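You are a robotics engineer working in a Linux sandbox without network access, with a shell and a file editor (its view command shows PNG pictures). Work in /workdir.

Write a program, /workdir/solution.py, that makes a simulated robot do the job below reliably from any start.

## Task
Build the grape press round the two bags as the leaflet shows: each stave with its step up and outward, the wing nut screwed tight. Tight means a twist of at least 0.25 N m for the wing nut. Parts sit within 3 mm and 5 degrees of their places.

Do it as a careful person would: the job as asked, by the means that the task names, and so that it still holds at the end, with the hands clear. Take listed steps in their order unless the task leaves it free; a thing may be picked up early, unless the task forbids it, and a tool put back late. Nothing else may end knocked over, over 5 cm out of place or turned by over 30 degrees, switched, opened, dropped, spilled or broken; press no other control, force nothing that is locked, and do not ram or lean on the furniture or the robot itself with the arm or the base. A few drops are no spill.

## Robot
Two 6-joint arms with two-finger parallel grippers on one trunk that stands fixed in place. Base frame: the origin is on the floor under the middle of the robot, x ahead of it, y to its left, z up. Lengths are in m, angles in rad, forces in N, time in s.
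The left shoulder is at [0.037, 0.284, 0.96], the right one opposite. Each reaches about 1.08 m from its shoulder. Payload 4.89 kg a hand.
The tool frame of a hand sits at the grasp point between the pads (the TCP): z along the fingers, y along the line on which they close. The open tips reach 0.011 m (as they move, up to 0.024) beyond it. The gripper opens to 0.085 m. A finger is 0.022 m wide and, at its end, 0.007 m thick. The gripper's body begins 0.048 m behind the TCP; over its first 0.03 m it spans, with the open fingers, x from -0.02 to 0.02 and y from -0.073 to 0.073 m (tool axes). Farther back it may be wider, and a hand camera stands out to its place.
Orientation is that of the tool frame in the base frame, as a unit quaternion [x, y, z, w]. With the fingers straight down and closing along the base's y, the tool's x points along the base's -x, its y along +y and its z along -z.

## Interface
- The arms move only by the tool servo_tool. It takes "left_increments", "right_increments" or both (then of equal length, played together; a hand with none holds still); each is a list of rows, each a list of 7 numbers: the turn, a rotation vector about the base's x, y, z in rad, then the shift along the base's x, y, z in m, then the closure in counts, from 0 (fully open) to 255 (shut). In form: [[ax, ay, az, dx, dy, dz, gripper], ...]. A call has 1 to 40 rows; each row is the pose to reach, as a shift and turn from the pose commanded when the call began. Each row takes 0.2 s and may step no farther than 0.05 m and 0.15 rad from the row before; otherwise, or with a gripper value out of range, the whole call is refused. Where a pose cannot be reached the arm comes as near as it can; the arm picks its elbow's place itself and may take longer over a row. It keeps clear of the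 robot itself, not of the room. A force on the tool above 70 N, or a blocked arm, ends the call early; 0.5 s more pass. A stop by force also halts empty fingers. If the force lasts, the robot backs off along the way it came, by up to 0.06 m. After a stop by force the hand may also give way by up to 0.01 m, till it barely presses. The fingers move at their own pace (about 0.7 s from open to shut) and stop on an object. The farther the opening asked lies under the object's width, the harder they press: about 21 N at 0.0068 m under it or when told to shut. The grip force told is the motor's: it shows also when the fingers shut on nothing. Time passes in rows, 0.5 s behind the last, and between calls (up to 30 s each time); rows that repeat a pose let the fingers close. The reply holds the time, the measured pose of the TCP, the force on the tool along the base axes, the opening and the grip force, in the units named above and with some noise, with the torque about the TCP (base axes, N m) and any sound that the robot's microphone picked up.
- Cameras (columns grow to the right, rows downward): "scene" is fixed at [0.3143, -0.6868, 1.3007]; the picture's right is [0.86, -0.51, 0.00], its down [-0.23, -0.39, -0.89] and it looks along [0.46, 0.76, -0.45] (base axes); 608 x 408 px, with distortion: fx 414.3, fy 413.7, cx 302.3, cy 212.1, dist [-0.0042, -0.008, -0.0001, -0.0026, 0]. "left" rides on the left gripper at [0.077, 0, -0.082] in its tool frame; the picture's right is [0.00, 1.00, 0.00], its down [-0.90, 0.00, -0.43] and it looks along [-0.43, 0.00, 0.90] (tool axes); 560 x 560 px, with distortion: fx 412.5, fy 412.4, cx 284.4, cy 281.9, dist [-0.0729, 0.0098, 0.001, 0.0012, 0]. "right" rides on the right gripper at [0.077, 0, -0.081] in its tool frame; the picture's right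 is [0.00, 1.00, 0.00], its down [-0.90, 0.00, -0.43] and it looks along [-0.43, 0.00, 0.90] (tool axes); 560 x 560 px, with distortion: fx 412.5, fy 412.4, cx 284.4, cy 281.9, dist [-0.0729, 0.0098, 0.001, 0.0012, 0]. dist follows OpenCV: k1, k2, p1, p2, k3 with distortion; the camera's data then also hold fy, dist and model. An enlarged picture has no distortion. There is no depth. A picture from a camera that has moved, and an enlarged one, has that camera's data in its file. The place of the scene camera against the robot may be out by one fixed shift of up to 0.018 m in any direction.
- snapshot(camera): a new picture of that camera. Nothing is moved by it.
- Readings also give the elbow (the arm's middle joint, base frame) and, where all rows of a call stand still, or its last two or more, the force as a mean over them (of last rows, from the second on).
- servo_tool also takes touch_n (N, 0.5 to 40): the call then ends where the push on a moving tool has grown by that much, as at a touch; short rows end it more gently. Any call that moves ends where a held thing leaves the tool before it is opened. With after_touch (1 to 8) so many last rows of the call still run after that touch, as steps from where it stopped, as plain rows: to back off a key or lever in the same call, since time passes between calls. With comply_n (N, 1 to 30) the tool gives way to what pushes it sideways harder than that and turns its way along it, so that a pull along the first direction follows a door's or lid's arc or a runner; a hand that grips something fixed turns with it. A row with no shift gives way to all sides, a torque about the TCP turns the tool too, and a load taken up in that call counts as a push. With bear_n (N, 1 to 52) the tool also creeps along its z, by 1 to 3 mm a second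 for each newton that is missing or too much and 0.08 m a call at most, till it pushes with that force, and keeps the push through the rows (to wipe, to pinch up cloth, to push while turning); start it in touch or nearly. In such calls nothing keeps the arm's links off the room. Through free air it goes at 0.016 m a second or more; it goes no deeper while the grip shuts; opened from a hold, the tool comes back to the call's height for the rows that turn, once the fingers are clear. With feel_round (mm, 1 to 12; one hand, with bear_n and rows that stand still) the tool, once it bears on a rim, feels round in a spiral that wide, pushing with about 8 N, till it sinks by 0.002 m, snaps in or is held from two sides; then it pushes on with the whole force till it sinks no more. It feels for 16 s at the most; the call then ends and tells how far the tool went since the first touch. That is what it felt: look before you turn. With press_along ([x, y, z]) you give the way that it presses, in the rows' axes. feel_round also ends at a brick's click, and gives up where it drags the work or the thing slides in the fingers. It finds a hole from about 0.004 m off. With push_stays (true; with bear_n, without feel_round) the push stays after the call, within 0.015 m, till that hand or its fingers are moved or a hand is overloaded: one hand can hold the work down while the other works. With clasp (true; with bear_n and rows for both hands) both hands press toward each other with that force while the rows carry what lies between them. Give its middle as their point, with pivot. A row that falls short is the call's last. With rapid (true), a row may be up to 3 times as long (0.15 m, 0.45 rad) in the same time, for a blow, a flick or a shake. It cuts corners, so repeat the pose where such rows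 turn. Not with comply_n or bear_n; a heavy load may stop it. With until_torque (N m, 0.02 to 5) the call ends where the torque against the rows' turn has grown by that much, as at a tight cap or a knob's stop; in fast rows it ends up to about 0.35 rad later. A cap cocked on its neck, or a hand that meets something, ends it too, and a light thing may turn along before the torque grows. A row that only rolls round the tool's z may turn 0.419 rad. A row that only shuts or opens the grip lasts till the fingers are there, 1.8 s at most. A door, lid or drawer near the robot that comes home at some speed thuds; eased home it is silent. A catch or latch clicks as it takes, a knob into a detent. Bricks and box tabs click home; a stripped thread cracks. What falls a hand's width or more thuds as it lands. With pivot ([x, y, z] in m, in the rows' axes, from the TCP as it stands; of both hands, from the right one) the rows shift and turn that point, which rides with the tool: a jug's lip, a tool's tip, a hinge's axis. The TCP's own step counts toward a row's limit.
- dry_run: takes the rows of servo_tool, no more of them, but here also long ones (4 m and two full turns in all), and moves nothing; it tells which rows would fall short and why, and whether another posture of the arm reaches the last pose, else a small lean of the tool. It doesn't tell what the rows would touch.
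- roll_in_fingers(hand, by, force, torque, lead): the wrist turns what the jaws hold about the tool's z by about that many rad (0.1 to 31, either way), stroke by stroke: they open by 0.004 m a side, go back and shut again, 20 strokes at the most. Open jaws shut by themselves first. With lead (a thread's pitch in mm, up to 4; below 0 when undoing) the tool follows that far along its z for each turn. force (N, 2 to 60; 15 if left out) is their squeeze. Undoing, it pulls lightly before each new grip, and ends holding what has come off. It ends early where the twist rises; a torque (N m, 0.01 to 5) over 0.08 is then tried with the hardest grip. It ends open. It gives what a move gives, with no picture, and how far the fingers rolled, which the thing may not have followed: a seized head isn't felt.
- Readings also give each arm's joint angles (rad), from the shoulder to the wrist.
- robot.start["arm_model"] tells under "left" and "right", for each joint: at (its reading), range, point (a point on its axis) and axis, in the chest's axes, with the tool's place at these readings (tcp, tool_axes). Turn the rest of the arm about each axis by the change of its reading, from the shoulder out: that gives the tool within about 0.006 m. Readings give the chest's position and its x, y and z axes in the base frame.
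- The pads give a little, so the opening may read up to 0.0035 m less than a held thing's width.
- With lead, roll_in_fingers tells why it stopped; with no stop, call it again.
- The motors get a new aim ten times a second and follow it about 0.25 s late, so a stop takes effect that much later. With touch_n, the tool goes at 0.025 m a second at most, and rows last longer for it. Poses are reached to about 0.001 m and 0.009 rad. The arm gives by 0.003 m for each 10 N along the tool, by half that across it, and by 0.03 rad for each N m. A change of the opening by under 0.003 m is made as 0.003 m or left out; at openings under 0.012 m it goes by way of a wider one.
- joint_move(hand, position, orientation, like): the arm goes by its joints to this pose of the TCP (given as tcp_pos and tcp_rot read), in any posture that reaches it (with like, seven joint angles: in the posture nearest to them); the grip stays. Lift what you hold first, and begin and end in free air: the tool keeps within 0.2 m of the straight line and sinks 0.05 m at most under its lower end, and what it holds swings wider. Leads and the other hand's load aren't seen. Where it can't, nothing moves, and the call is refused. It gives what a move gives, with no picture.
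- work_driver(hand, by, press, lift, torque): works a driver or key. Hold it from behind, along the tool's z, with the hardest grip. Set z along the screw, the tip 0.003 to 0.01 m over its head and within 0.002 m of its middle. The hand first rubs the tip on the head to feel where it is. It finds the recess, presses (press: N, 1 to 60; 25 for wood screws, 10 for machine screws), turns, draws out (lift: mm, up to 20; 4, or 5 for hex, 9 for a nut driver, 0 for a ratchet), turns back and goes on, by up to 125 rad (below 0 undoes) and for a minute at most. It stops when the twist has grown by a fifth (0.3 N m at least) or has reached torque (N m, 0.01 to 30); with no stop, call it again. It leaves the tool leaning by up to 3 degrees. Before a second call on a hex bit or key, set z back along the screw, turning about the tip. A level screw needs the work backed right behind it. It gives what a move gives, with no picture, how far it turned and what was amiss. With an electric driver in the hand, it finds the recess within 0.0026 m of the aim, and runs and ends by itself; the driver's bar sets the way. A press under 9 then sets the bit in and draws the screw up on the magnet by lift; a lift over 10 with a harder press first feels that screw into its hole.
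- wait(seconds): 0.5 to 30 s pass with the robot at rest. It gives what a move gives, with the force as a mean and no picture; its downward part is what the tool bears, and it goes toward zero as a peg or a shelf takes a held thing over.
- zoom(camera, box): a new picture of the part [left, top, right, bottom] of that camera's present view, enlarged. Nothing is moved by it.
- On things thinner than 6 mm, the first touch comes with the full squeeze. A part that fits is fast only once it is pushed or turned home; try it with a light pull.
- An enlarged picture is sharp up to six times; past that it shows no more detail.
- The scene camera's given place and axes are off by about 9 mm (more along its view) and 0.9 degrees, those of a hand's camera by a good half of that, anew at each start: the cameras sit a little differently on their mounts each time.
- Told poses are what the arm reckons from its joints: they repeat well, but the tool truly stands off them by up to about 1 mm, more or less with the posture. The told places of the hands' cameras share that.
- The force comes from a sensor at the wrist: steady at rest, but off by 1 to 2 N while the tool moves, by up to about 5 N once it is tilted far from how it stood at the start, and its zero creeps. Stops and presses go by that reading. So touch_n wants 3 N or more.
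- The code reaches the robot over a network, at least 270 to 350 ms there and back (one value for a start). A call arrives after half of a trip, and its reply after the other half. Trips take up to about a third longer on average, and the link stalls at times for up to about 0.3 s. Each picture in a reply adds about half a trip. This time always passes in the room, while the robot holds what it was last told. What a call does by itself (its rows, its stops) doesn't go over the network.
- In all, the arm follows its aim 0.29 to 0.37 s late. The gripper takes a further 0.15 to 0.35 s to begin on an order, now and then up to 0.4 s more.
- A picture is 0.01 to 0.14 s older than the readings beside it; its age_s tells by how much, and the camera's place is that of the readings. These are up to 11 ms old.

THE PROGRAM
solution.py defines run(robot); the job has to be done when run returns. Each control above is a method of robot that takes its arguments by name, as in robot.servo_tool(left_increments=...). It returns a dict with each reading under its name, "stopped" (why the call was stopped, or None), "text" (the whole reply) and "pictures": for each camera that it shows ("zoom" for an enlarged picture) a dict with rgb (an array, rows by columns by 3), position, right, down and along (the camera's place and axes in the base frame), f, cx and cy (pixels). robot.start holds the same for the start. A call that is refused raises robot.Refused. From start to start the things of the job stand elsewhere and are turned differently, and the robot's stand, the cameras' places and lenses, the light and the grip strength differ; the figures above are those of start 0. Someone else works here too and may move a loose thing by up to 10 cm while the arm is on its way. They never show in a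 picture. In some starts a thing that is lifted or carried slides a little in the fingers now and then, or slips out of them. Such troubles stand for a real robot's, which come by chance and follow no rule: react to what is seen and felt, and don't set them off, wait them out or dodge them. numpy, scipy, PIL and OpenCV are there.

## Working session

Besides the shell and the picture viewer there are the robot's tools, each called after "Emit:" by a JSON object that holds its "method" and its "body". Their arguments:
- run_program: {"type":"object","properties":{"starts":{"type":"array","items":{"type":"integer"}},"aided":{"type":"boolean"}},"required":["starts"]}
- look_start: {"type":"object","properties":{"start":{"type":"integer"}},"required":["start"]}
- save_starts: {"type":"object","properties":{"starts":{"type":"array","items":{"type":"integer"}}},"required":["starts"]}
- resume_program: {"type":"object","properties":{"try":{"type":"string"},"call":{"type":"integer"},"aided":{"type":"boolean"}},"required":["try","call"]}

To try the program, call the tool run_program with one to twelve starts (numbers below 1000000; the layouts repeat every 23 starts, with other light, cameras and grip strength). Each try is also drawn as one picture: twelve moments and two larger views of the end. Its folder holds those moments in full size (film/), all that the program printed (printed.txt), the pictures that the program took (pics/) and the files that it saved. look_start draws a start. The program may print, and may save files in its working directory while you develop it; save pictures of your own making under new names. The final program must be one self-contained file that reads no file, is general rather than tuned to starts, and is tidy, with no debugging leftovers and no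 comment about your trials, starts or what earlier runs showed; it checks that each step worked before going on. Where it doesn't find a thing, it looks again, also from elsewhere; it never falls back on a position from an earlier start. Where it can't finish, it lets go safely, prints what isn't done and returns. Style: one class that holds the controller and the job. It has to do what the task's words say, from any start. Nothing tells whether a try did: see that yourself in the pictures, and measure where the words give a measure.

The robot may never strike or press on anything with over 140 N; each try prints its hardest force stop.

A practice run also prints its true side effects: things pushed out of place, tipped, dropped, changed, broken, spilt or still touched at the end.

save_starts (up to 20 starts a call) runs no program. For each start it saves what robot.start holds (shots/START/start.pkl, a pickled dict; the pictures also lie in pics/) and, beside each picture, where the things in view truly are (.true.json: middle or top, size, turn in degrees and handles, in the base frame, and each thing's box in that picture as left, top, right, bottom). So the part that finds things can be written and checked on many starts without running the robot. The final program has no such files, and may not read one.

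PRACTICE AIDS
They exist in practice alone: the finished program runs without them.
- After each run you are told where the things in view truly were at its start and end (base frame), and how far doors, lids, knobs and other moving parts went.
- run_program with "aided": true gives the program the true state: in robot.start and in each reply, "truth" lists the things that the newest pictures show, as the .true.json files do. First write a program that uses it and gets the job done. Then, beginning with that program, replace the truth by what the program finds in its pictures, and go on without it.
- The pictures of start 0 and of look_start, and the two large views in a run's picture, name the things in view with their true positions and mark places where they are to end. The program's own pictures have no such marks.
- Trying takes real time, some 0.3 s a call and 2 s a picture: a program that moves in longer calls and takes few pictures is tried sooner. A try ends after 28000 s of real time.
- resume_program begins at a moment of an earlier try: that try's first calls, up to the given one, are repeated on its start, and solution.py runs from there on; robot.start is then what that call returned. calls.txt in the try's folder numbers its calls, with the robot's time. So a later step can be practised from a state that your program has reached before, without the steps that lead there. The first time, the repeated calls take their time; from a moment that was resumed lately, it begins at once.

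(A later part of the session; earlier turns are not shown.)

```bash
cd /workdir; wc -l src/* dev/hooks.py dev/t_*.py; cat src/00_head.py src/05_init.py src/20_arm.py
```

```text
   60 src/00_head.py
   18 src/05_init.py
  124 src/10_geometry.py
  137 src/20_arm.py
  193 src/30_pictures.py
  218 src/40_finding.py
  140 src/45_strays.py
  171 src/50_planning.py
  197 src/60_handling.py
  114 src/70_job.py
    2 src/90_run.py
   71 dev/hooks.py
   42 dev/t_data.py
   20 dev/t_drop.py
   21 dev/t_exp.py
    3 dev/t_job.py
    7 dev/t_survey.py
 1538 total
"""Builds the grape press: bags, staves, hoop, boards, block and wing nut, in the leaflet's order.

Every part is known as a set of convex pieces. These serve to find it in the hand cameras'
pictures (colour first, then its outline), to plan grips that are in reach and clear of the rest,
and to see how it sits in the fingers and in the press. Poses are 4 x 4 matrices in the base frame.
"""
from itertools import takewhile
from types import SimpleNamespace as Record

import cv2
import numpy as np
from numpy.linalg import inv, norm
from scipy.optimize import least_squares, linear_sum_assignment
from scipy.spatial import ConvexHull
from scipy.spatial.transform import Rotation

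HANDS = ("left", "right")
TABLE = 0.74                          # height of the table top
TABLE_EDGE = 0.605                    # its near edge
LEAFLET = 1.01                        # about where the leaflet's stand begins
AREA = (0.58, 1.16, -0.66, 0.78)      # where parts may lie: x from, x to, y from, y to

# The press, from the table up; its x axis points away from the spout.
FLOOR = 0.034
RING_TOP = 0.0535
SPINDLE_TOP = 0.181
THREAD_TOP = 0.170                    # where the nut comes to rest before it is turned
SOCKET_RADIUS = 0.061
BAG_TOP = FLOOR + 0.068
STEP_TOP = FLOOR + 0.084
STAVE_TOP = FLOOR + 0.108
BATTEN_TOP = BAG_TOP + 0.028
BLOCK_TOP = BATTEN_TOP + 0.030
STAVE_PITCH = 0.036                   # between the slots of a rack
RACK_FLOOR = 0.006
RACK_TOP = 0.0255
THREAD_PITCH = 0.002
TWIST = 0.25                          # that the nut needs, in N m

TRAVEL = TABLE + SPINDLE_TOP + 0.014  # nothing that travels hangs lower than this
SAG = 0.025                           # by which a wide part may swing down in the fingers
FULL_REACH = 0.808                    # from shoulder to wrist, with the elbow still a little bent
FULL_ROLL = 2.95                      # of the last joint, either way
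OPEN = 0.085
RELEASE = 0.005                       # how much wider than a part the fingers open to let it go
SURE = 0.6                            # the share of an outline that must lie on edges for a thing to count as seen
TRIES = 10                            # at getting one part to its place
SHIFTS = (0, 0.04, -0.04)             # of the viewpoints, from one look at the table to the next
SEARCH = np.array([(0, 0), (0, 0), (1, 0), (-1, 0), (0, 1), (0, -1), (2, 0), (-2, 0)])   # tries at a hole
LEANS = np.radians([0] + [side * lean for lean in (4, 7, 10, 14, 18, 23, 28, 34, 40, 46) for side in (1, -1)])
SLANTS = (0, -0.13, 0.13, -0.24, 0.24)

COUNT = {"rack": 2, "board": 2, "block": 1, "bag": 2, "hoop": 1, "nut": 1, "stave": 12}
ENTRY = {"bag": RING_TOP, "stave": RING_TOP, "hoop": STAVE_TOP, "board": STAVE_TOP,
         "block": SPINDLE_TOP, "nut": SPINDLE_TOP}      # where a part's foot meets its guides
COLOUR = {"press": "red", "nut": "red", "bag": "purple", "hoop": "black",
          "stave": "wood", "board": "wood", "block": "wood", "rack": "wood"}


class GrapePress:
    def __init__(self, robot):
        self.robot = robot
        self.shapes = self.part_shapes()
        self.tool, self.width, self.reading = {}, {}, None
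        self.note(robot.start)
        self.opening = dict.fromkeys(HANDS, OPEN)           # as ordered
        self.held = dict.fromkeys(HANDS)                    # the part in a hand, and its pose in the tool frame
        self.shoulder = {hand: np.add(robot.start["chest position"], robot.start["arm_model"][hand]["point"][0])
                         for hand in HANDS}
        self.mount = {hand: inv(self.tool[hand]) @ self.told_camera(robot.start["pictures"][hand]) for hand in HANDS}
        self.mount_error = {hand: np.eye(4) for hand in HANDS}
        self.calibrated = set()
        self.grey = {}
        self.clouds = {}
        self.random = np.random.default_rng(0)
        self.press = {}                                     # its pose as each arm reckons it
        self.things = []                                    # all else on the table

    # ------------------------------------------------------------------ the arms

    def note(self, reading):
        self.reading = reading
        for hand in HANDS:
            turn = Rotation.from_quat(reading[hand + "_tcp_rot"]).as_rotvec()
            self.tool[hand] = self.pose(reading[hand + "_tcp_pos"], turn=turn)
            self.width[hand] = max(reading[hand + "_width"], 0.0)
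        return reading

    @classmethod
    def tool_pose(cls, at, yaw=0.0, lean=(0, 0)):
        """Fingers down and the camera on the robot's side, turned by yaw, then leant by a level rotation vector."""
        return cls.pose(at, turn=(*lean, 0)) @ cls.pose(yaw=yaw) @ np.diag([-1.0, 1, -1, 1])

    def posture(self, hand, T):
        """The distance from shoulder to wrist and the last joint's roll that a tool pose takes, and the arm's heading."""
        axis = T[..., :3, 2]
        wrist = T[..., :3, 3] - 0.242 * axis - self.shoulder[hand]
        aside = np.arcsin(0.134 / np.maximum(norm(wrist[..., :2], axis=-1), 0.2))
        heading = np.arctan2(wrist[..., 1], wrist[..., 0]) + (aside if hand == "left" else -aside)
        ahead = np.stack([np.cos(heading), np.sin(heading), 0 * heading], axis=-1)
        link = np.cross(axis, np.cross((0, 0, 1), ahead))
        link /= norm(link, axis=-1, keepdims=True)
        wrist = wrist - 0.1 * link
        roll = np.arctan2(-(link * T[..., :3, 1]).sum(-1), -(link * T[..., :3, 0]).sum(-1))
        return np.hypot((wrist * ahead).sum(-1), wrist[..., 2]), roll, heading

    def reaches(self, hand, T, spare=0.0):
        stretch, roll, _ = self.posture(hand, T)
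        return (stretch < FULL_REACH - spare) & (abs(roll) < FULL_ROLL)

    def lowest(self, hand):
        """Points in the tool frame that may hang lowest: the pads, the camera and what is held."""
        pieces = self.hand_shape(self.width[hand])
        points = pieces[:4] + pieces[-2:]
        if self.held[hand]:
            points.append(self.put(self.held[hand].seat, np.vstack(self.shapes[self.held[hand].part.kind])))
        return np.vstack(points)

    def within_reach(self, hand, T, points):
        """The pose, leant away from the shoulder about its lowest point as far as the arm's length asks."""
        leant = T
        for angle in np.arange(0.01, 0.8, 0.01):
            stretch, _, heading = self.posture(hand, leant)
            if stretch <= FULL_REACH:
                break
            hanging = self.put(T, points)
            foot = hanging[hanging[:, 2] < hanging[:, 2].min() + 0.004].mean(axis=0)
            leant = self.pose(foot, turn=angle * np.array([np.sin(heading), -np.cos(heading), 0])) @ self.pose(-foot) @ T
            leant[2, 3] += max(0, hanging[:, 2].min() - self.put(leant, points)[:, 2].min() - 0.002)
        return leant

    def raised(self, hand, T, level=None):
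        """The pose moved up, where need be, till nothing on the hand hangs below that level, or that of travel."""
        if level is None:
            level = TRAVEL + (SAG if self.held[hand] and self.held[hand].part.kind != "stave" else 0)
        return self.above(T, max(0, level - self.put(T, self.lowest(hand))[:, 2].min()))

    def way(self, hand, goals, step, turn=0.1, start=None):
        """Poses from the present one through the goals, the wrist rolling within its range."""
        def numbers(T):
            swing = np.cross((0, 0, -1), T[:3, 2])
            lean = swing * np.arccos(np.clip(-T[2, 2], -1, 1)) / max(norm(swing), 1e-9)
            yaw = self.yaw_of(self.pose(turn=-lean) @ T @ np.diag([-1.0, 1, -1, 1]))
            _, roll, heading = self.posture(hand, T)
            return np.r_[T[:3, 3], heading + roll + self.wrap(yaw - heading - roll), lean[:2]]

        poses, points, here = [], self.lowest(hand), numbers(self.tool[hand] if start is None else start)
        for goal in goals:
            there = numbers(goal)
            count = int(max(norm((there - here)[:3]) / step, norm((there - here)[3:]) / turn)) + 1
            for v in np.linspace(here, there, count + 1)[1:]:
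                poses.append(self.within_reach(hand, self.tool_pose(v[:3], v[3], v[4:]), points))
            here = there
        return poses

    def play(self, ways, **options):
        """Runs the hands through their poses, together; a number among them sets a new opening."""
        longest = (0.14, 0.42) if options.get("rapid") else (0.048, 0.145)
        ways = {hand: list(way) for hand, way in ways.items()}
        while any(ways.values()):
            rows = {}
            for hand, way in ways.items():
                start, last, rows[hand] = self.tool[hand], np.zeros(6), []
                while way and len(rows[hand]) < 36:
                    goal = way.pop(0)
                    if np.isscalar(goal):
                        self.opening[hand], row = goal, last
                    else:
                        turn = self.turn_of(goal @ inv(start))
                        other = turn * (1 - 2 * np.pi / max(norm(turn), 1e-9))
                        row = np.r_[min(turn, other, key=lambda t: norm(t - last[:3])), goal[:3, 3] - start[:3, 3]]
                    count = int(max(norm((row - last)[3:]) / longest[0], norm((row - last)[:3]) / longest[1])) + 1
                    rows[hand] += [[*map(float, r), self.closure(hand)] for r in np.linspace(last, row, count + 1)[1:]]
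                    last = row
                    if norm(last[:3]) > 3.6:
                        break
            length = max(map(len, rows.values()))
            increments = {hand + "_increments": r + r[-1:] * (length - len(r)) for hand, r in rows.items() if r}
            if self.note(self.robot.servo_tool(**increments, **options))["stopped"]:
                break
        return self.reading["stopped"]

    def closure(self, hand):
        return int(round(255 * (1 - np.clip(self.opening[hand], 0, OPEN) / OPEN)))

    def travel(self, goals):
        """Brings hands to these poses by a way that clears the things on the table. Tells whether they got there."""
        ways = {hand: [] for hand in goals}
        for hand, goal in goals.items():
            corners = [self.tool[hand], self.raised(hand, self.tool[hand]), self.raised(hand, goal), goal]
            for start, end in zip(corners, corners[1:]):
                if not np.allclose(start, end, atol=1e-3):
                    leg = self.way(hand, [end], 0.055, 0.3, start)
                    ways[hand] += leg + leg[-1:]
        self.play(ways, rapid=True)
        return all(self.near(self.tool[hand], way[-1], 0.01, 0.1) for hand, way in ways.items() if way)

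    def park(self, hand):
        """Takes a hand out of the other's way."""
        aside = self.tool_pose((0.60, 0.55 if hand == "left" else -0.55, 1.10))
        return self.near(self.tool[hand], aside, 0.02, 0.2) or self.travel({hand: aside})

    def go(self, hand, goal):
        """Brings one hand to a pose, once the other is out of its way."""
        return self.park(HANDS[hand == "left"]) and self.travel({hand: goal})

    def withdraw(self):
        """Opens and parks both hands, beginning with the one that is farther across."""
        self.opening = dict.fromkeys(HANDS, OPEN)
        for hand in sorted(HANDS, key=lambda hand: self.tool[hand][1, 3] / self.shoulder[hand][1]):
            self.park(hand)

    def above(self, T, height):
        return self.pose((0, 0, height)) @ T
```

```bash
cd /workdir; cat src/70_job.py src/90_run.py; cat dev/t_data.py
```

```text
    # ------------------------------------------------------------------ the job

    def choose(self, kind, places):
        """The part and the plan for the first of these places, leaving parts that suit the later ones."""
        parts = []
        for part in [thing for thing in self.every(kind) if not thing.placed]:
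            in_press = norm((self.middle(kind, part.pose) - self.press["left"][:3, 3])[:2]) < SOCKET_RADIUS + 0.015
            if part.pose[2, 2] > 0.995 and not in_press:
                parts.append(part)
                continue
            # What has fallen or sits badly comes first, as it may be in the way.
            plan = self.rescue(part, places[0])
            if plan or in_press:
                return plan
        holds = [self.holds(part) for part in parts]
        costs = np.full((len(parts), len(places)), 50.0)
        for i, part in enumerate(parts):
            crowding = 2 * np.exp((0.1 - norm((part.pose - self.press["left"])[:2, 3])) / 0.04)
            for j, alike in enumerate(places):
                options = self.options(part, alike, holds[i])
                costs[i, j] = (options[0][0] if options else 50) + crowding * j
        totals = []
        for i in range(len(parts)):
            rest = np.delete(costs, i, axis=0)[:, 1:]
            totals.append(costs[i, 0] + rest[linear_sum_assignment(rest)].sum())
        plans = []
        for way_round in (self.plan, self.detour):
            for i in np.argsort(totals):
                plans += filter(None, [way_round(parts[i], places[0])])
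                if plans and plans[-1].cost < 10:
                    return plans[-1]
        return min(plans, key=lambda plan: plan.cost, default=None)

    def deliver(self, plan):
        """Brings the part in the hand to its place or, where it won't go in, to a station.

        Tells whether it is where it was meant to be left. The nut stays in the hand, to be screwed down.
        """
        hand, part = plan.hand, plan.part
        down = self.insert(plan)
        if not down and self.holding(hand):
            plan = self.retreat(plan)
            down = plan and self.insert(plan)
        if not self.holding(hand):
            self.let_go(hand, OPEN, 0)
            return False
        if not down:
            self.put_back(hand)
            return False
        if plan.final and part.kind == "nut":
            part.placed = True
            return True
        self.release(hand)
        if plan.final:
            part.placed = self.seated([self.look(hand)], part) or self.seated(self.close_views(part.pose[:3, 3]), part)
        return part.placed or not plan.final

    def install(self, kind, places):
        """Puts a part at the first of these places; where something is amiss, it looks round and begins anew."""
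        for _ in range(TRIES):
            plan = self.choose(kind, places)
            if not (plan and self.take(plan) and self.deliver(plan)):
                self.look_round(plan and plan.part)
            elif plan.part.placed:
                return True
        return False

    def steps(self):
        """The leaflet's steps: a kind of part and its places in the press, each with the poses that are alike."""
        def sides(height):
            return [self.pose((0, 0, height), yaw) for yaw in (0, np.pi)]

        def any_turn(height):
            return [self.pose((0, 0, height), yaw) for yaw in np.arange(6) * np.pi / 3]

        sockets = [self.pose(yaw=(k - 3) * np.pi / 6) @ self.pose((SOCKET_RADIUS, 0, FLOOR)) for k in range(12)]
        off_rib = self.pose((0.0006, 0, 0))
        return [("bag", [[T @ off_rib] for T in sides(FLOOR)]), ("stave", [[T] for T in sockets]),
                ("hoop", [sides(STEP_TOP)]), ("board", [[T] for T in sides(BAG_TOP)]),
                ("block", [any_turn(BATTEN_TOP)]), ("nut", [any_turn(THREAD_TOP)])]

    def prepare(self):
        """Finds the press and the parts."""
        for shift in SHIFTS:
            views = self.survey(shift)
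            first = [self.view_of(hand, self.robot.start["pictures"][hand]) for hand in HANDS]
            for hand in HANDS:
                self.balance([view for view in first + views if view.hand == hand])
            if self.find_press(first + views):
                self.look_round(views=views)
                return True
        return False

    def build(self):
        """Does the job, and tells what of it is left undone."""
        todo, tight = [(kind, places[k:]) for kind, places in self.steps() for k in range(len(places))], False
        try:
            found = self.prepare()
            while found and todo and self.install(*todo[0]):
                del todo[0]
            tight = not todo and self.tighten(next(filter(self.held.get, HANDS)))
        except self.robot.Refused as refusal:
            print("The robot refused a move:", refusal)
        for hand in filter(self.held.get, HANDS):
            if self.held[hand].part.placed:
                self.release(hand)
            else:
                self.put_back(hand)
        self.withdraw()
        kinds = [kind for kind, _ in todo]
        left = [f"{kinds.count(kind)} x {kind}" for kind in dict.fromkeys(kinds)] + ["tightening the wing nut"]
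        print("The press is built and the wing nut is tight." if tight else "Not done: " + ", ".join(left))


def run(robot):
    GrapePress(robot).build()

class Dropper(Dev):
    drop_kind = None
    def take(self, p):
        ok = Dev.take(self, p)
        if ok and p.final and p.part.kind == self.drop_kind:
            self.drop_kind = None; h = p.hand; up = self.rng.uniform(0.0, 0.08)
            way = self.way(h, [self.above(self.tool[h], up)], 0.02)
            self.play({h: way + [p.hold.width + 0.008]}); self.play({h: [0.0]}); log('NOTE let fall from +%.0f' % (up * 1000 + 30))
        return ok
def nut_test(g, h, nut):
    g.regrip(h, nut); out = []
    for k in range(3): g.play({h: [g.tool[h]] * 4}); out.append(g.twist(h))
    T0 = g.tool[h]; sign = 1 if g.rng.random() < 0.6 else -1
    for k in range(14):
        g.play({h: [g.pose(g.tool[h][:3, 3], -sign * (0.01 if k < 6 else 0.03)) @ g.pose(-g.tool[h][:3, 3]) @ g.tool[h]] * 4})
        out.append((round(float(-g.yaw_of(g.tool[h] @ inv(T0))), 3), g.twist(h)))
    log('PROBE', sign, out); g.held[h] = None; g.regrip(h, nut); g.let_go(h, 0.072)
def run(robot):
    g = Dropper(robot); g.rng = np.random.default_rng(int(robot.start['left_tcp_pos'][2] * 1e4)); g.prepare()
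    g.drop_kind = g.rng.choice(['bag', 'board', 'block', 'nut']); steps = g.steps()
    if all(g.install(kind, places[k:]) for kind, places in steps if kind not in ('stave', 'hoop') for k in range(len(places))):
        h = next(filter(g.held.get, HANDS)); nut = g.held[h].part; let_go = g.let_go; g.let_go = lambda *a: setattr(g, 'held', dict.fromkeys(HANDS)) or g.play({h: [0.072]})
        ok = g.tighten(h); g.let_go = let_go
        if ok: nut_test(g, h, nut)
        else: g.let_go(h, 0.072)
    racks = g.every('rack'); first = g.rng.integers(0, 2, 2)
    for rack, k in ((0, first[0]), (1, first[1]), (0, 4 + first[1]), (1, 3 + first[0])):
        slot = g.slots(racks[rack])[k]; part = min(g.every('stave'), key=lambda t: norm((t.pose - slot)[:3, 3]))
        if norm((part.pose - slot)[:3, 3]) > 0.01: continue
        p = g.plan(part, [T for alike in steps[1][1][g.rng.integers(0, 12):][:3] for T in alike])
        g.drop_kind = 'stave'
        if p and g.take(p):
            g.let_go(p.hand, OPEN, 0); g.forget(part); views = g.survey(); g.review(views); g.find_parts(views)
            spot = g.middle('stave', part.pose); T, s = g.stray_pose(g.close_views(spot), 'stave', spot)
            if s > SURE: g.things.append(Record(kind='stave', pose=T, placed=False))
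            else:
                for T in g.guesses(views, 'stave', AREA, 0.008)[:1]:
                    spot = g.middle('stave', T); T, s = g.stray_pose(g.close_views(spot), 'stave', spot)
                    if s > SURE: g.things.append(Record(kind='stave', pose=T, placed=False))
    g.withdraw()
TRIES = 5
```

```bash
cd /workdir; cat src/60_handling.py
```

```text
    # ------------------------------------------------------------------ taking and setting down

    def feel_to(self, hand, goals, step=0.005, touch=6):
        """Moves slowly through these poses; ends early at a touch."""
        return self.play({hand: self.way(hand, goals, step)}, touch_n=touch)

    def let_go(self, hand, opening, rise=0.045):
        """Opens the fingers and draws them straight up."""
        self.held[hand] = None
        way = self.way(hand, [self.above(self.tool[hand], rise)], 0.012)
        self.play({hand: [opening, opening] + way})

    def holding(self, hand):
        hold = self.held[hand] and self.held[hand].hold
        return hold and max(hold.width - 0.0055, 0.0007) < self.width[hand] < hold.width + 0.0035 + 0.02 * hold.slant

    def way_out(self, hand, part):
        """The level shift that a part needs, before it is lifted, to come out from under the press's bowl or spout."""
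        points = np.vstack([self.surface(piece, 0.006) for piece in self.pieces(part.kind, part.pose)])
        points = points[points[:, 2] < TABLE + FLOOR - 0.004]
        outward = (self.middle(part.kind, part.pose) - self.press[hand][:3, 3]) * (1, 1, 0)
        bowl = self.walls(self.pieces("press", self.press[hand])[:4])
        others = self.walls(self.surroundings(hand, part.pose[:3, 3], part, with_press=False))
        if len(points) and self.room(points, bowl) < 0.003:
            for distance in np.arange(0.004, 0.05, 0.004):
                for turn in (0, 0.5, -0.5, 1, -1):
                    shift = self.put(self.pose(yaw=turn), outward) * distance / norm(outward)
                    if self.room(points + shift, bowl + others) > 0.005:
                        return shift
        return np.zeros(3)

    def take(self, plan):
        """Looks at the part once more from close by, grips it and lifts it."""
        hand, part, hold = plan.hand, plan.part, plan.hold
        top = np.vstack(self.pieces(part.kind, part.pose))[:, 2].max()
        self.opening[hand] = plan.opening
        if not self.go(hand, self.raised(hand, part.pose @ hold.approach, max(top + 0.03, TABLE + 0.08))):
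            return False
        pose, support = self.best_fit([self.look(hand)], part.kind, part.pose, (0,), part, 0.004, (16, 10, 6, 3, 2))
        shift, part.pose = norm(self.middle(part.kind, pose) - self.middle(part.kind, part.pose)), pose
        if support < 0.45 or shift > 0.006:
            return False
        goal = pose @ hold.approach
        self.feel_to(hand, [self.raised(hand, goal, top + 0.012), goal])
        if norm(self.tool[hand][:3, 3] - goal[:3, 3]) > 0.004:
            self.let_go(hand, plan.opening)
            return False
        self.play({hand: [0.0]})
        # The pads centre the part and bring it in line; along them it stays as it was.
        missed = inv(goal) @ self.tool[hand]
        missed = self.pose(missed[:3, 3] * (1, 0, 1), turn=self.turn_of(missed) * (0, 1, 0))
        self.held[hand] = Record(part=part, hold=hold, seat=inv(hold.grip @ missed))
        aside = self.pose(self.way_out(hand, part)) @ self.tool[hand]
        if self.holding(hand) and not np.allclose(aside, self.tool[hand]):
            self.feel_to(hand, [self.above(self.tool[hand], 0.005), self.above(aside, 0.005)], touch=12)
        if self.holding(hand):
            self.play({hand: self.way(hand, [self.above(self.tool[hand], 0.03)], 0.008)})
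        if not self.holding(hand):
            self.let_go(hand, plan.opening)
        return self.held[hand] is not None

    def sight_held(self, hand, view):
        """Sees how the part sits in the fingers: it may have slid along the pads, or swung between them."""
        held = self.held[hand]
        kind, T = held.part.kind, view.tool @ held.seat
        frame = view.tool.copy()
        frame[:3, 3] = (T @ held.hold.bite)[:3, 3]
        spread = (0.0015, 0.001, 0.002, 0.01 + held.hold.slant / 4, 0.04, 0.015)

        def refit(slide, swing):
            start = self.above(frame @ self.pose(turn=(0, swing, 0)) @ inv(frame) @ T, -slide)
            return self.fit([view], kind, start, spread, (16, 10, 5, 3, 2), frame=frame)

        best = refit(0, 0)
        for swings in ((0, 0.12, 0.25), (0.38, 0.52, 0.66, 0.8)):
            if best[1] < 0.7:
                fits = [refit(slide, side * swing) for slide in (0, 0.005, 0.01) for swing in swings for side in (1, -1)]
                best = max([best] + [fit for fit in fits if fit[1] > best[1] + 0.2], key=lambda fit: fit[1])
        if best[1] > 0.4:
            held.seat = inv(view.tool) @ best[0]
        return best[1]

    def sight_press(self, hand, view):
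        """The press's pose as this view has it, which spares a held part the errors of the camera and the arm."""
        held = self.held[hand]
        others = self.surroundings(hand, self.press[hand][:3, 3], held and held.part, 0.2, with_press=False)
        others += self.pieces(held.part.kind, view.tool @ held.seat) if held else []
        T, support = self.fit([view], "press", self.press[hand], (0.001, 0.001, 1e-5, 1e-5, 1e-5, 0.002), (4, 2, 1.5), others)
        return T if support > 0.4 else self.press[hand]

    def insert(self, plan):
        """Brings the held part to its place and lowers it into its guides, or to its station. Tells whether it's down."""
        hand, place, kind = plan.hand, plan.place, plan.part.kind
        held, press = self.held[hand], self.press[hand]
        entry = ENTRY[kind] - place[2, 3] if plan.final else 0.005

        def goal(height, aside=(0, 0)):
            return self.above(press @ place @ self.pose((*aside, 0)) @ inv(held.seat), height)

        if not self.go(hand, self.raised(hand, goal(entry + 0.02))):
            return False
        for aside in SEARCH * (0.0012 if kind == "stave" else 0.002):
            if not self.holding(hand):
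                break
            self.sight_held(hand, self.look(hand))
            if not self.lands(hand, place):
                break
            self.feel_to(hand, [self.raised(hand, goal(entry + 0.02)), goal(entry + 0.005)])
            if not self.holding(hand):
                break
            if plan.final:
                press = self.sight_press(hand, self.look(hand))
            within = goal(max(entry - 0.004, 0), aside)
            self.play({hand: self.way(hand, [goal(entry + 0.003, aside), within], 0.002)
                       + self.way(hand, [goal(-0.002)], 0.005, start=within)}, touch_n=8)
            if self.holding(hand) and (self.tool[hand][2, 3] - goal(0)[2, 3] < 0.005 or not plan.final):
                plan.part.pose = press @ place
                return True
            self.feel_to(hand, [self.above(self.tool[hand], 0.004), goal(entry + 0.005)], touch=25)
            self.play({hand: self.way(hand, [self.raised(hand, goal(entry + 0.02))], 0.012)})
        return False

    def release(self, hand):
        self.let_go(hand, max(self.held[hand].hold.width + RELEASE, 0.013))

    def put_back(self, hand):
        """Lowers the held part where it was taken, till it touches, and lets it go."""
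        goal = self.held[hand].part.pose @ inv(self.held[hand].seat)
        self.go(hand, self.raised(hand, goal))
        self.feel_to(hand, [self.above(goal, -0.002)])
        self.release(hand)

    def seated(self, views, part):
        """Whether these views show the part where it was put."""
        hand = views[0].hand
        middle = self.pose(self.middle(part.kind, np.eye(4)))
        T, support = self.fit(views, part.kind, part.pose, (0.002, 0.002, 0.001, 0.02, 0.02, 0.05), (6, 4, 2),
                              self.surroundings(hand, part.pose[:3, 3], part))
        return support > 0.5 and self.near(T @ middle, part.pose @ middle, 0.0035, 0.085)

    # ------------------------------------------------------------------ the wing nut

    def twist(self, hand):
        """The torque with which the nut resists being screwed down."""
        return self.reading[hand + "_wrist_torque"][2]

    def turning(self, hand, step):
        """Poses that turn the held nut clockwise about the spindle, as far as the wrist and one call go."""
        axis = self.pose(self.tool[hand][:3, 3] if self.tool[hand][2, 2] < -0.9999 else self.press[hand][:3, 3])
        poses = [axis @ self.pose(yaw=-k * step) @ inv(axis) @ self.tool[hand] for k in range(1, 36)]
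        return list(takewhile(lambda T: self.reaches(hand, T) and self.posture(hand, T)[1] > -2.75, poses))

    def snug(self, hand):
        """Turns on in small steps, feeling the twist at rest after each. Tells whether it has become enough."""
        for count in range(20):
            poses = self.turning(hand, 0.02)
            if not poses or not self.holding(hand) or count > 5 and self.twist(hand) < 0.4 * TWIST:
                break
            self.play({hand: poses[:1] * 4})
            if self.twist(hand) > 1.5 * TWIST:
                return True
        return False

    def regrip(self, hand, nut):
        """Opens round the wings, turns back, looks where the nut is and takes its hub again."""
        hub = self.pose((0, 0, 0.007 + self.tip(0.028))) @ self.tool_pose((0, 0, 0), np.pi / 2)

        def grip():
            grips = [nut.pose @ self.pose(yaw=yaw) @ hub for yaw in (0, np.pi)]
            return max(grips, key=lambda T: self.posture(hand, T)[1] if self.reaches(hand, T) else -np.inf)

        if self.held[hand]:
            T, self.held[hand] = self.tool[hand] @ self.held[hand].seat, None
            nut.pose = self.pose((*nut.pose[:2, 3], T[2, 3]), self.yaw_of(T))
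        self.play({hand: [0.072]})
        self.play({hand: self.way(hand, [grip()], 0.005, 0.3)}, rapid=True)
        spread = (0.0005, 0.0005, 0.003, 1e-5, 1e-5, 0.3)
        T, support = self.fit([self.look(hand)], "nut", nut.pose, spread, (24, 16, 10, 5, 3, 2))
        if support > 0.4:
            nut.pose = T
            self.play({hand: self.way(hand, [grip()], 0.005) + [0.0]})
            self.held[hand] = Record(part=nut, hold=Record(width=0.028, slant=0), seat=inv(self.tool[hand]) @ T)

    def tighten(self, hand):
        """Screws the held nut down, stroke by stroke. Tells whether it lies on the block with the twist asked for."""
        nut, tight = self.held[hand].part, False
        for _ in range(60):
            gap = nut.pose[2, 3] - TABLE - BLOCK_TOP
            poses = self.turning(hand, 0.14 if gap > 0.0015 else 0.04) if self.holding(hand) else []
            if len(poses) < 3:
                self.regrip(hand, nut)
            elif self.play({hand: poses}, bear_n=3, until_torque=0.6 * TWIST) and self.snug(hand):
                tight = gap < 0.004
                break
        self.let_go(hand, 0.072)
        return tight
```

```bash
cd /workdir; cat src/50_planning.py dev/hooks.py dev/f.sh
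```

```text
    # ------------------------------------------------------------------ planning grips

    @staticmethod
    def bites(kind, upright):
        """Where the pads may take a part.

        Each is a point between the pads, the angle from the part's x axis along which they close, the width
        there and how far below the point the tips go (all in mm and degrees), and a cost.
        """
        if kind == "bag":
            widths = {y: np.sqrt(50 ** 2 - max(abs(y) - 11, 0) ** 2) - 9 for y in (0, -22, 22, -24, 24)}
            return [((9 + width / 2, y, z), 0, width, 12, abs(y) / 6 + extra)
                    for y, width in widths.items() for z, extra in ((40, 0), (48, 1), (56, 2.5))]
        if kind == "stave":
            return [((-2, 0, 94), 0, 6, 8.5, 0)] * upright + [
                ((0, 0, z), angle, width, 9, cost) for angle, width in ((0, 10), (90, 25))
                for z, cost in ((70, 4), (54, 5), (38, 7), (96, 6)) if angle or z < 84]
        if kind == "hoop":
            return [((0, y, 9), 0, 11.6, 7.5, abs(y) / 4 - 20) for y in (-80, 80, -83, 83)] + [
                ((65.5 * np.cos(a), 65.5 * np.sin(a), 9), np.degrees(a), 4, 7.5, 3)
                for a in np.radians((0, 30, 55, 125, 150, 180, 210, 235, 305, 330))]
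        if kind == "board":
            return [((x, 0, 21), 90, 60, 7.5, abs(x - 24) / 5) for x in (24, 20)] + [
                ((24, y, 21), 0, 12, 7.5, abs(y) / 12) for y in (0, -18, 18, -20, 20)]
        if kind == "block":
            return [((0, 0, 20), angle, 58, 11, 0) for angle in range(0, 180, 30)]
        return [((0, 0, 17), 0, 28, 10, 0), ((0, 0, 22), 90, 58, 10, 4)]

    def holds(self, part, rough=False):
        """Ways to take a part as it lies, as tool poses in the part's frame.

        The tool may lean about the line on which it closes. A slant of that line itself lengthens the reach.
        The pads then bring a thin part in line with them, but leave a wide one as it stands: that is a rough grip.
        """
        holds, middle = [], self.middle(part.kind, part.pose)
        for point, angle, width, depth, cost in self.bites(part.kind, bool(part.pose[2, 2] > 0.85)):
            bite = part.pose @ self.pose(np.divide(point, 1000), np.radians(angle))
            width, depth = width / 1000, min(depth / 1000, bite[2, 3] - TABLE - 0.0015)
            if abs(bite[2, 0]) > 0.55:
                continue
            for side in (1, -1):
                frame, level = bite.copy(), np.cross(side * bite[:3, 0], (0, 0, -1))
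                level /= norm(level)
                frame[:3, :3] = np.c_[level, side * bite[:3, 0], np.cross(level, side * bite[:3, 0])]
                out_of_sight = 100 * max(0, (frame[:3, 3] - middle) @ level - 0.02)
                for slant in SLANTS if part.kind != "stave" and (rough or width < 0.02) else (0,):
                    short = 0 if part.kind == "bag" else (width / 2 + 0.016) * abs(slant)
                    if 2 * depth - short - width / 2 * abs(slant) < 0.006:
                        continue
                    for lean in LEANS:
                        beyond = (depth - short - 0.011 * abs(np.sin(lean))) / np.cos(lean)
                        leant = self.pose(turn=(0, lean, 0)) @ self.pose((0, 0, beyond - self.tip(width)))
                        approach = inv(part.pose) @ frame @ self.pose(turn=(slant, 0, 0)) @ leant
                        holds.append(Record(bite=inv(part.pose) @ frame, width=width, slant=abs(slant), approach=approach,
                                            grip=approach if width > 0.02 else inv(part.pose) @ frame @ leant,
                                            cost=cost + out_of_sight + (slant / 0.06) ** 2, taking=None))
        return holds

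    def strain(self, hand, T):
        """A cost for tool poses that lean or come near the arm's limits; infinite beyond them."""
        stretch, roll, _ = self.posture(hand, self.above(T, 0.04))
        lean = np.arccos(np.clip(-T[..., 2, 2], -1, 1))
        cost = (lean / 0.4) ** 2 + (roll / 2.6) ** 4 + np.exp((stretch - FULL_REACH) / 0.015) + stretch
        return np.where((stretch < FULL_REACH) & (abs(roll) < FULL_ROLL) & (lean < 0.95), cost, np.inf)

    def options(self, part, places, holds):
        """Grips that are in reach both where the part lies and at one of these places; the cheapest first."""
        if not holds:
            return []
        approaches = part.pose @ np.array([hold.approach for hold in holds])
        grips, costs = np.array([hold.grip for hold in holds]), np.array([hold.cost for hold in holds])
        options = []
        for hand in HANDS:
            taking = costs + self.strain(hand, approaches)
            for place in places:
                total = taking + self.strain(hand, self.press[hand] @ place @ grips)
                options += [(total[k], hand, k, place) for k in np.flatnonzero(np.isfinite(total))]
        return sorted(options, key=lambda option: option[0])

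    def clearance(self, T, opening, walls):
        """How close the hand comes to things at this pose."""
        key = round(opening, 3)
        if key not in self.clouds:
            self.clouds[key] = np.vstack([self.surface(piece, 0.003 if piece[:, 2].max() > -0.08 else 0.01)
                                          for piece in self.hand_shape(key)])
        points = self.put(T, self.clouds[key])
        return self.room(points, walls) if points[:, 2].min() > TABLE + 0.0008 else -1

    def cramp(self, T, opening, walls):
        """A cost for want of room; infinite if there is too little."""
        room = self.clearance(T, opening, walls)
        return np.inf if room < 0.0012 else (max(0.006 - room, 0) / 0.003) ** 2

    def taking(self, part, hold, walls, others):
        """A cost for want of room round a grip, and the opening to come with. The shut pads must meet nothing else."""
        T = part.pose @ hold.approach
        cost, opening = min((self.cramp(T, hold.width + gap, walls) + extra, hold.width + gap)
                            for gap, extra in ((0.02, 0), (0.012, 0.5)))
        return (cost if cost < np.inf and self.clearance(T, hold.width, others) > 0.001 else np.inf), opening

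    def plan(self, part, places, holds=None):
        """The best way for one hand to bring a part to one of these places, or None."""
        holds = self.holds(part) if holds is None else holds
        best, tested = Record(cost=np.inf), 0
        options = self.options(part, places, holds)
        near_part = self.walls(self.surroundings("left", part.pose[:3, 3], radius=0.28))
        beside_part = self.walls(self.surroundings("left", self.middle(part.kind, part.pose), part, 0.08))
        near_place = self.walls(self.surroundings("left", (self.press["left"] @ places[0])[:3, 3], part, 0.28))
        for cost, hand, k, place in options:
            if cost >= best.cost or tested > 600:
                break
            hold = holds[k]
            hold.taking = hold.taking or self.taking(part, hold, near_part, beside_part)
            cost += hold.taking[0]
            if cost < best.cost:
                cost += self.cramp(self.press[hand] @ place @ hold.grip, hold.width + RELEASE, near_place)
                tested += 1
            if cost < best.cost:
                best = Record(cost=cost, part=part, hand=hand, hold=hold, opening=hold.taking[1], place=place, final=True)
        return best if best.cost < np.inf else None

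    def stations(self, part, rests=None):
        """Free spots on the table, the handiest first, each with the poses in which a part can be set down there."""
        rests = rests or [self.pose(yaw=yaw) for yaw in np.arange(8) * np.pi / 4]
        rests = [self.pose(-self.middle(part.kind, T)) @ T for T in rests]
        rests = [self.above(T, -np.vstack(self.pieces(part.kind, T))[:, 2].min()) for T in rests]
        radius = norm(np.vstack(self.pieces(part.kind, rests[0]))[:, :2], axis=1).max()
        disc = np.pad(np.vstack([self.arc(r, 36) for r in np.linspace(0, radius, 5)]), ((0, 0), (0, 1)))
        walls = self.walls(self.surroundings("left", self.press["left"][:3, 3], part, 1.0))
        spots = [spot for spot in self.table_grid((TABLE_EDGE + 0.025 + radius, 0.92, -0.5, 0.56), 0.03, 0).reshape(-1, 3)
                 if self.room(disc + spot, walls) > 0.03]
        handy = (part.pose[:3, 3] + 2 * self.press["left"][:3, 3]) / 3 - (0.15, 0, 0)
        spots.sort(key=lambda spot: norm(spot - handy))
        return [[inv(self.press["left"]) @ self.pose(spot) @ T for T in rests] for spot in spots]

    def detour(self, part, places, rests=None):
        """A plan that stands the part at a station from which it can go on to one of these places, or None.

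        With rests, it lays the part down in one of these ways first.
        """
        lying, holds = part.pose, self.holds(part, rough=True)
        for station in self.stations(part, rests)[:40]:
            plan = self.plan(part, station, holds)
            if plan:
                part.pose = self.press[plan.hand] @ plan.place
                onward, part.pose = (self.detour if rests else self.plan)(part, places), lying
                if onward:
                    plan.cost, plan.final = plan.cost + onward.cost + 1, False
                    return plan

    def rescue(self, part, places):
        """A plan for a part that has fallen or sits badly, or None. A stave may have to be laid top first."""
        flat = [self.pose(yaw=yaw) @ self.pose(turn=(0, -np.pi / 2, 0)) @ self.pose(yaw=roll)
                for yaw in (-0.8, 0.8) for roll in np.arange(4) * np.pi / 2]
        return (self.plan(part, places) or self.detour(part, places)
                or (self.detour(part, places, flat) if part.kind == "stave" else None))

    def lands(self, hand, place):
        """Whether the hand can set the part down at this place, as the part really sits in it."""
        held = self.held[hand]
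        T = self.press[hand] @ place @ inv(held.seat)
        walls = self.walls(self.surroundings(hand, T[:3, 3], held.part, 0.28))
        return self.reaches(hand, self.above(T, 0.02)) and self.clearance(T, held.hold.width + RELEASE, walls) > -0.001

    def retreat(self, plan):
        """A plan that brings the part in the hand to a station, or None."""
        for station in self.stations(plan.part):
            for place in sorted(station, key=lambda T: norm(self.turn_of(inv(T) @ plan.place))):
                if self.lands(plan.hand, place):
                    return Record(part=plan.part, hand=plan.hand, place=place, final=False)


import pickle, time, re
np.set_printoptions(precision=1, suppress=True, linewidth=190)
LOG = open('log.txt', 'w', buffering=1)
def log(*a): print(*a, file=LOG)
def six(T): return 'd%s r%s' % (np.round(T[:3, 3] * 1000, 1), np.round(np.degrees(GrapePress.turn_of(T)), 1))
class Spy:
    def __init__(s, robot): s.r, s.start, s.Refused, s.n = robot, robot.start, robot.Refused, 0
    def __getattr__(s, name):
        def call(**k):
            s.n += 1
            s.last = getattr(s.r, name)(**k); return s.last
        return call
class Dev(GrapePress):
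    shots = 0
    def __init__(self, robot, d=None):
        if d is None: GrapePress.__init__(self, Spy(robot)); return
        self.robot, self.shapes, self.tool, self.width, self.clouds = Spy(robot), self.part_shapes(), {}, {}, {}
        self.random = np.random.default_rng(0); self.restore(d); self.shoulder = d['shoulder']; self.note(robot.wait(seconds=0.5))
    def state(self): return dict(err=self.mount_error, press=self.press, grey=self.grey, things=self.things, held=self.held, opening=self.opening, calibrated=self.calibrated, mount=self.mount, shoulder=self.shoulder)
    def restore(self, d):
        self.mount_error, self.press, self.grey, self.things, self.held, self.opening, self.calibrated, self.mount = (d[k] for k in 'err press grey things held opening calibrated mount'.split())
    def view_of(self, hand, picture):
        v = GrapePress.view_of(self, hand, picture)
        v.n = self.robot.n if self.robot.n else -1 - Dev.shots; Dev.shots += 1
        pickle.dump(dict(hand=hand, pic=picture, truth=getattr(self.robot, '__dict__').get('last', {}).get('truth'), width=self.width[hand], **self.state()), open('v%03d.pkl' % v.n, 'wb'))
        return v
    def play(self, ways, **o):
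        last = {h: [g for g in w if not np.isscalar(g)][-1:] for h, w in ways.items()}
        out = GrapePress.play(self, ways, **o); r = self.reading
        for h, g in last.items():
            log('  #%d %.1fs' % (self.robot.n, r['time_s']), h[0], o or '', 'z%.1f' % (self.tool[h][2, 3] * 1000 - 740),
                'miss %s %s' % (np.round((self.tool[h] - g[0])[:3, 3] * 1000, 1), np.round(np.degrees(self.turn_of(self.tool[h] @ inv(g[0]))), 1)) if g else '',
                'F', np.round(r[h + '_wrist_force'], 1), 'T', np.round(np.array(r[h + '_wrist_torque']) * 100), 'w%.1f' % (r[h + '_width'] * 1000), out or '',
                *[l for l in r['text'].split('\n') if re.search('sound|hear|thud|click|crack|short', l)])
        return out
    def take(self, p):
        pickle.dump(self.state(), open('s%03d.pkl' % self.robot.n, 'wb'))
        G = p.part.pose @ p.hold.approach
        log('TAKE #%d' % self.robot.n, p.part.kind, np.round(p.part.pose[:2, 3] * 1000), p.hand, 'cost %.1f' % p.cost, 'bite', np.round(p.hold.bite[:3, 3] * 1000), 'lean %.0f slant %.0f' % (np.degrees(np.arccos(min(1, -G[2, 2]))), np.degrees(np.arcsin(G[2, 1]))), 'to', six(p.place))
        before = p.part.pose; ok = GrapePress.take(self, p)
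        log('  took', ok, 'moved', six(inv(before) @ p.part.pose), 'support %.2f' % self.sup)
        return ok
    def best_fit(self, *a, **k):
        T, self.sup = GrapePress.best_fit(self, *a, **k); return T, self.sup
    def sight_held(self, hand, view):
        h = self.held[hand]; B = h.seat @ h.hold.bite; old = h.seat; s = GrapePress.sight_held(self, hand, view)
        F = self.pose(B[:3, 3])
        log('  held v%d' % view.n, six(inv(F) @ h.seat @ inv(old) @ F), 'origin', np.round((h.seat - old)[:3, 3] * 1000, 1), 'support %.2f' % s); return s
    def sight_press(self, hand, view):
        T = GrapePress.sight_press(self, hand, view); log('  press v%d' % view.n, six(inv(self.press[hand]) @ T)); return T
    def fit(self, *a, **k):
        self.last_fit = GrapePress.fit(self, *a, **k); return self.last_fit
    def seated(self, views, part):
        ok = GrapePress.seated(self, views, part); T, s = self.last_fit; M = self.pose(self.middle(part.kind, np.eye(4)))
        log('  seated %.2f' % s, six(inv(part.pose @ M) @ T @ M), ok)
        if not ok: log('NOTE not seated v%d' % views[0].n)
        return ok
    def regrip(self, hand, nut):
        GrapePress.regrip(self, hand, nut); log('  nut %.2f' % self.last_fit[1], six(inv(self.press[hand]) @ nut.pose), 'roll %.2f' % self.posture(hand, self.tool[hand])[1])
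    def tighten(self, hand):
        pickle.dump(self.state(), open('s%03d.pkl' % self.robot.n, 'wb'))
        ok = GrapePress.tighten(self, hand); log('TIGHT', ok, getattr(self, 'twists', '')); return ok
    def twist(self, hand):
        t = GrapePress.twist(self, hand); self.twists = (getattr(self, 'twists', []) + [t])[-6:]; return t
    def find_parts(self, views):
        before = ''.join(str(len(self.every(k))) for k in COUNT)
        GrapePress.find_parts(self, views); log('FOUND #%d' % self.robot.n, {k: len(self.every(k)) for k in COUNT}, 'kept', before)
    def stray_pose(self, views, kind, spot):
        T, s = GrapePress.stray_pose(self, views, kind, spot)
        log('NOTE stray', kind, [v.n for v in views], '%.2f' % s, *(() if T is None else (np.round(self.middle(kind, T) * 1000 - (0, 0, 740)), np.round(T[2, :3] * 100)))); return T, s
f () 
{ 
    sed -e 's/stopped in row \([0-9]*\).*as was asked.*/TOUCH r\1/' -e "s/{'touch_n': \([0-9]*\)}/t\1/" -e "s/{'rapid': True}/R/" "$@" | cut -c1-190
}
```

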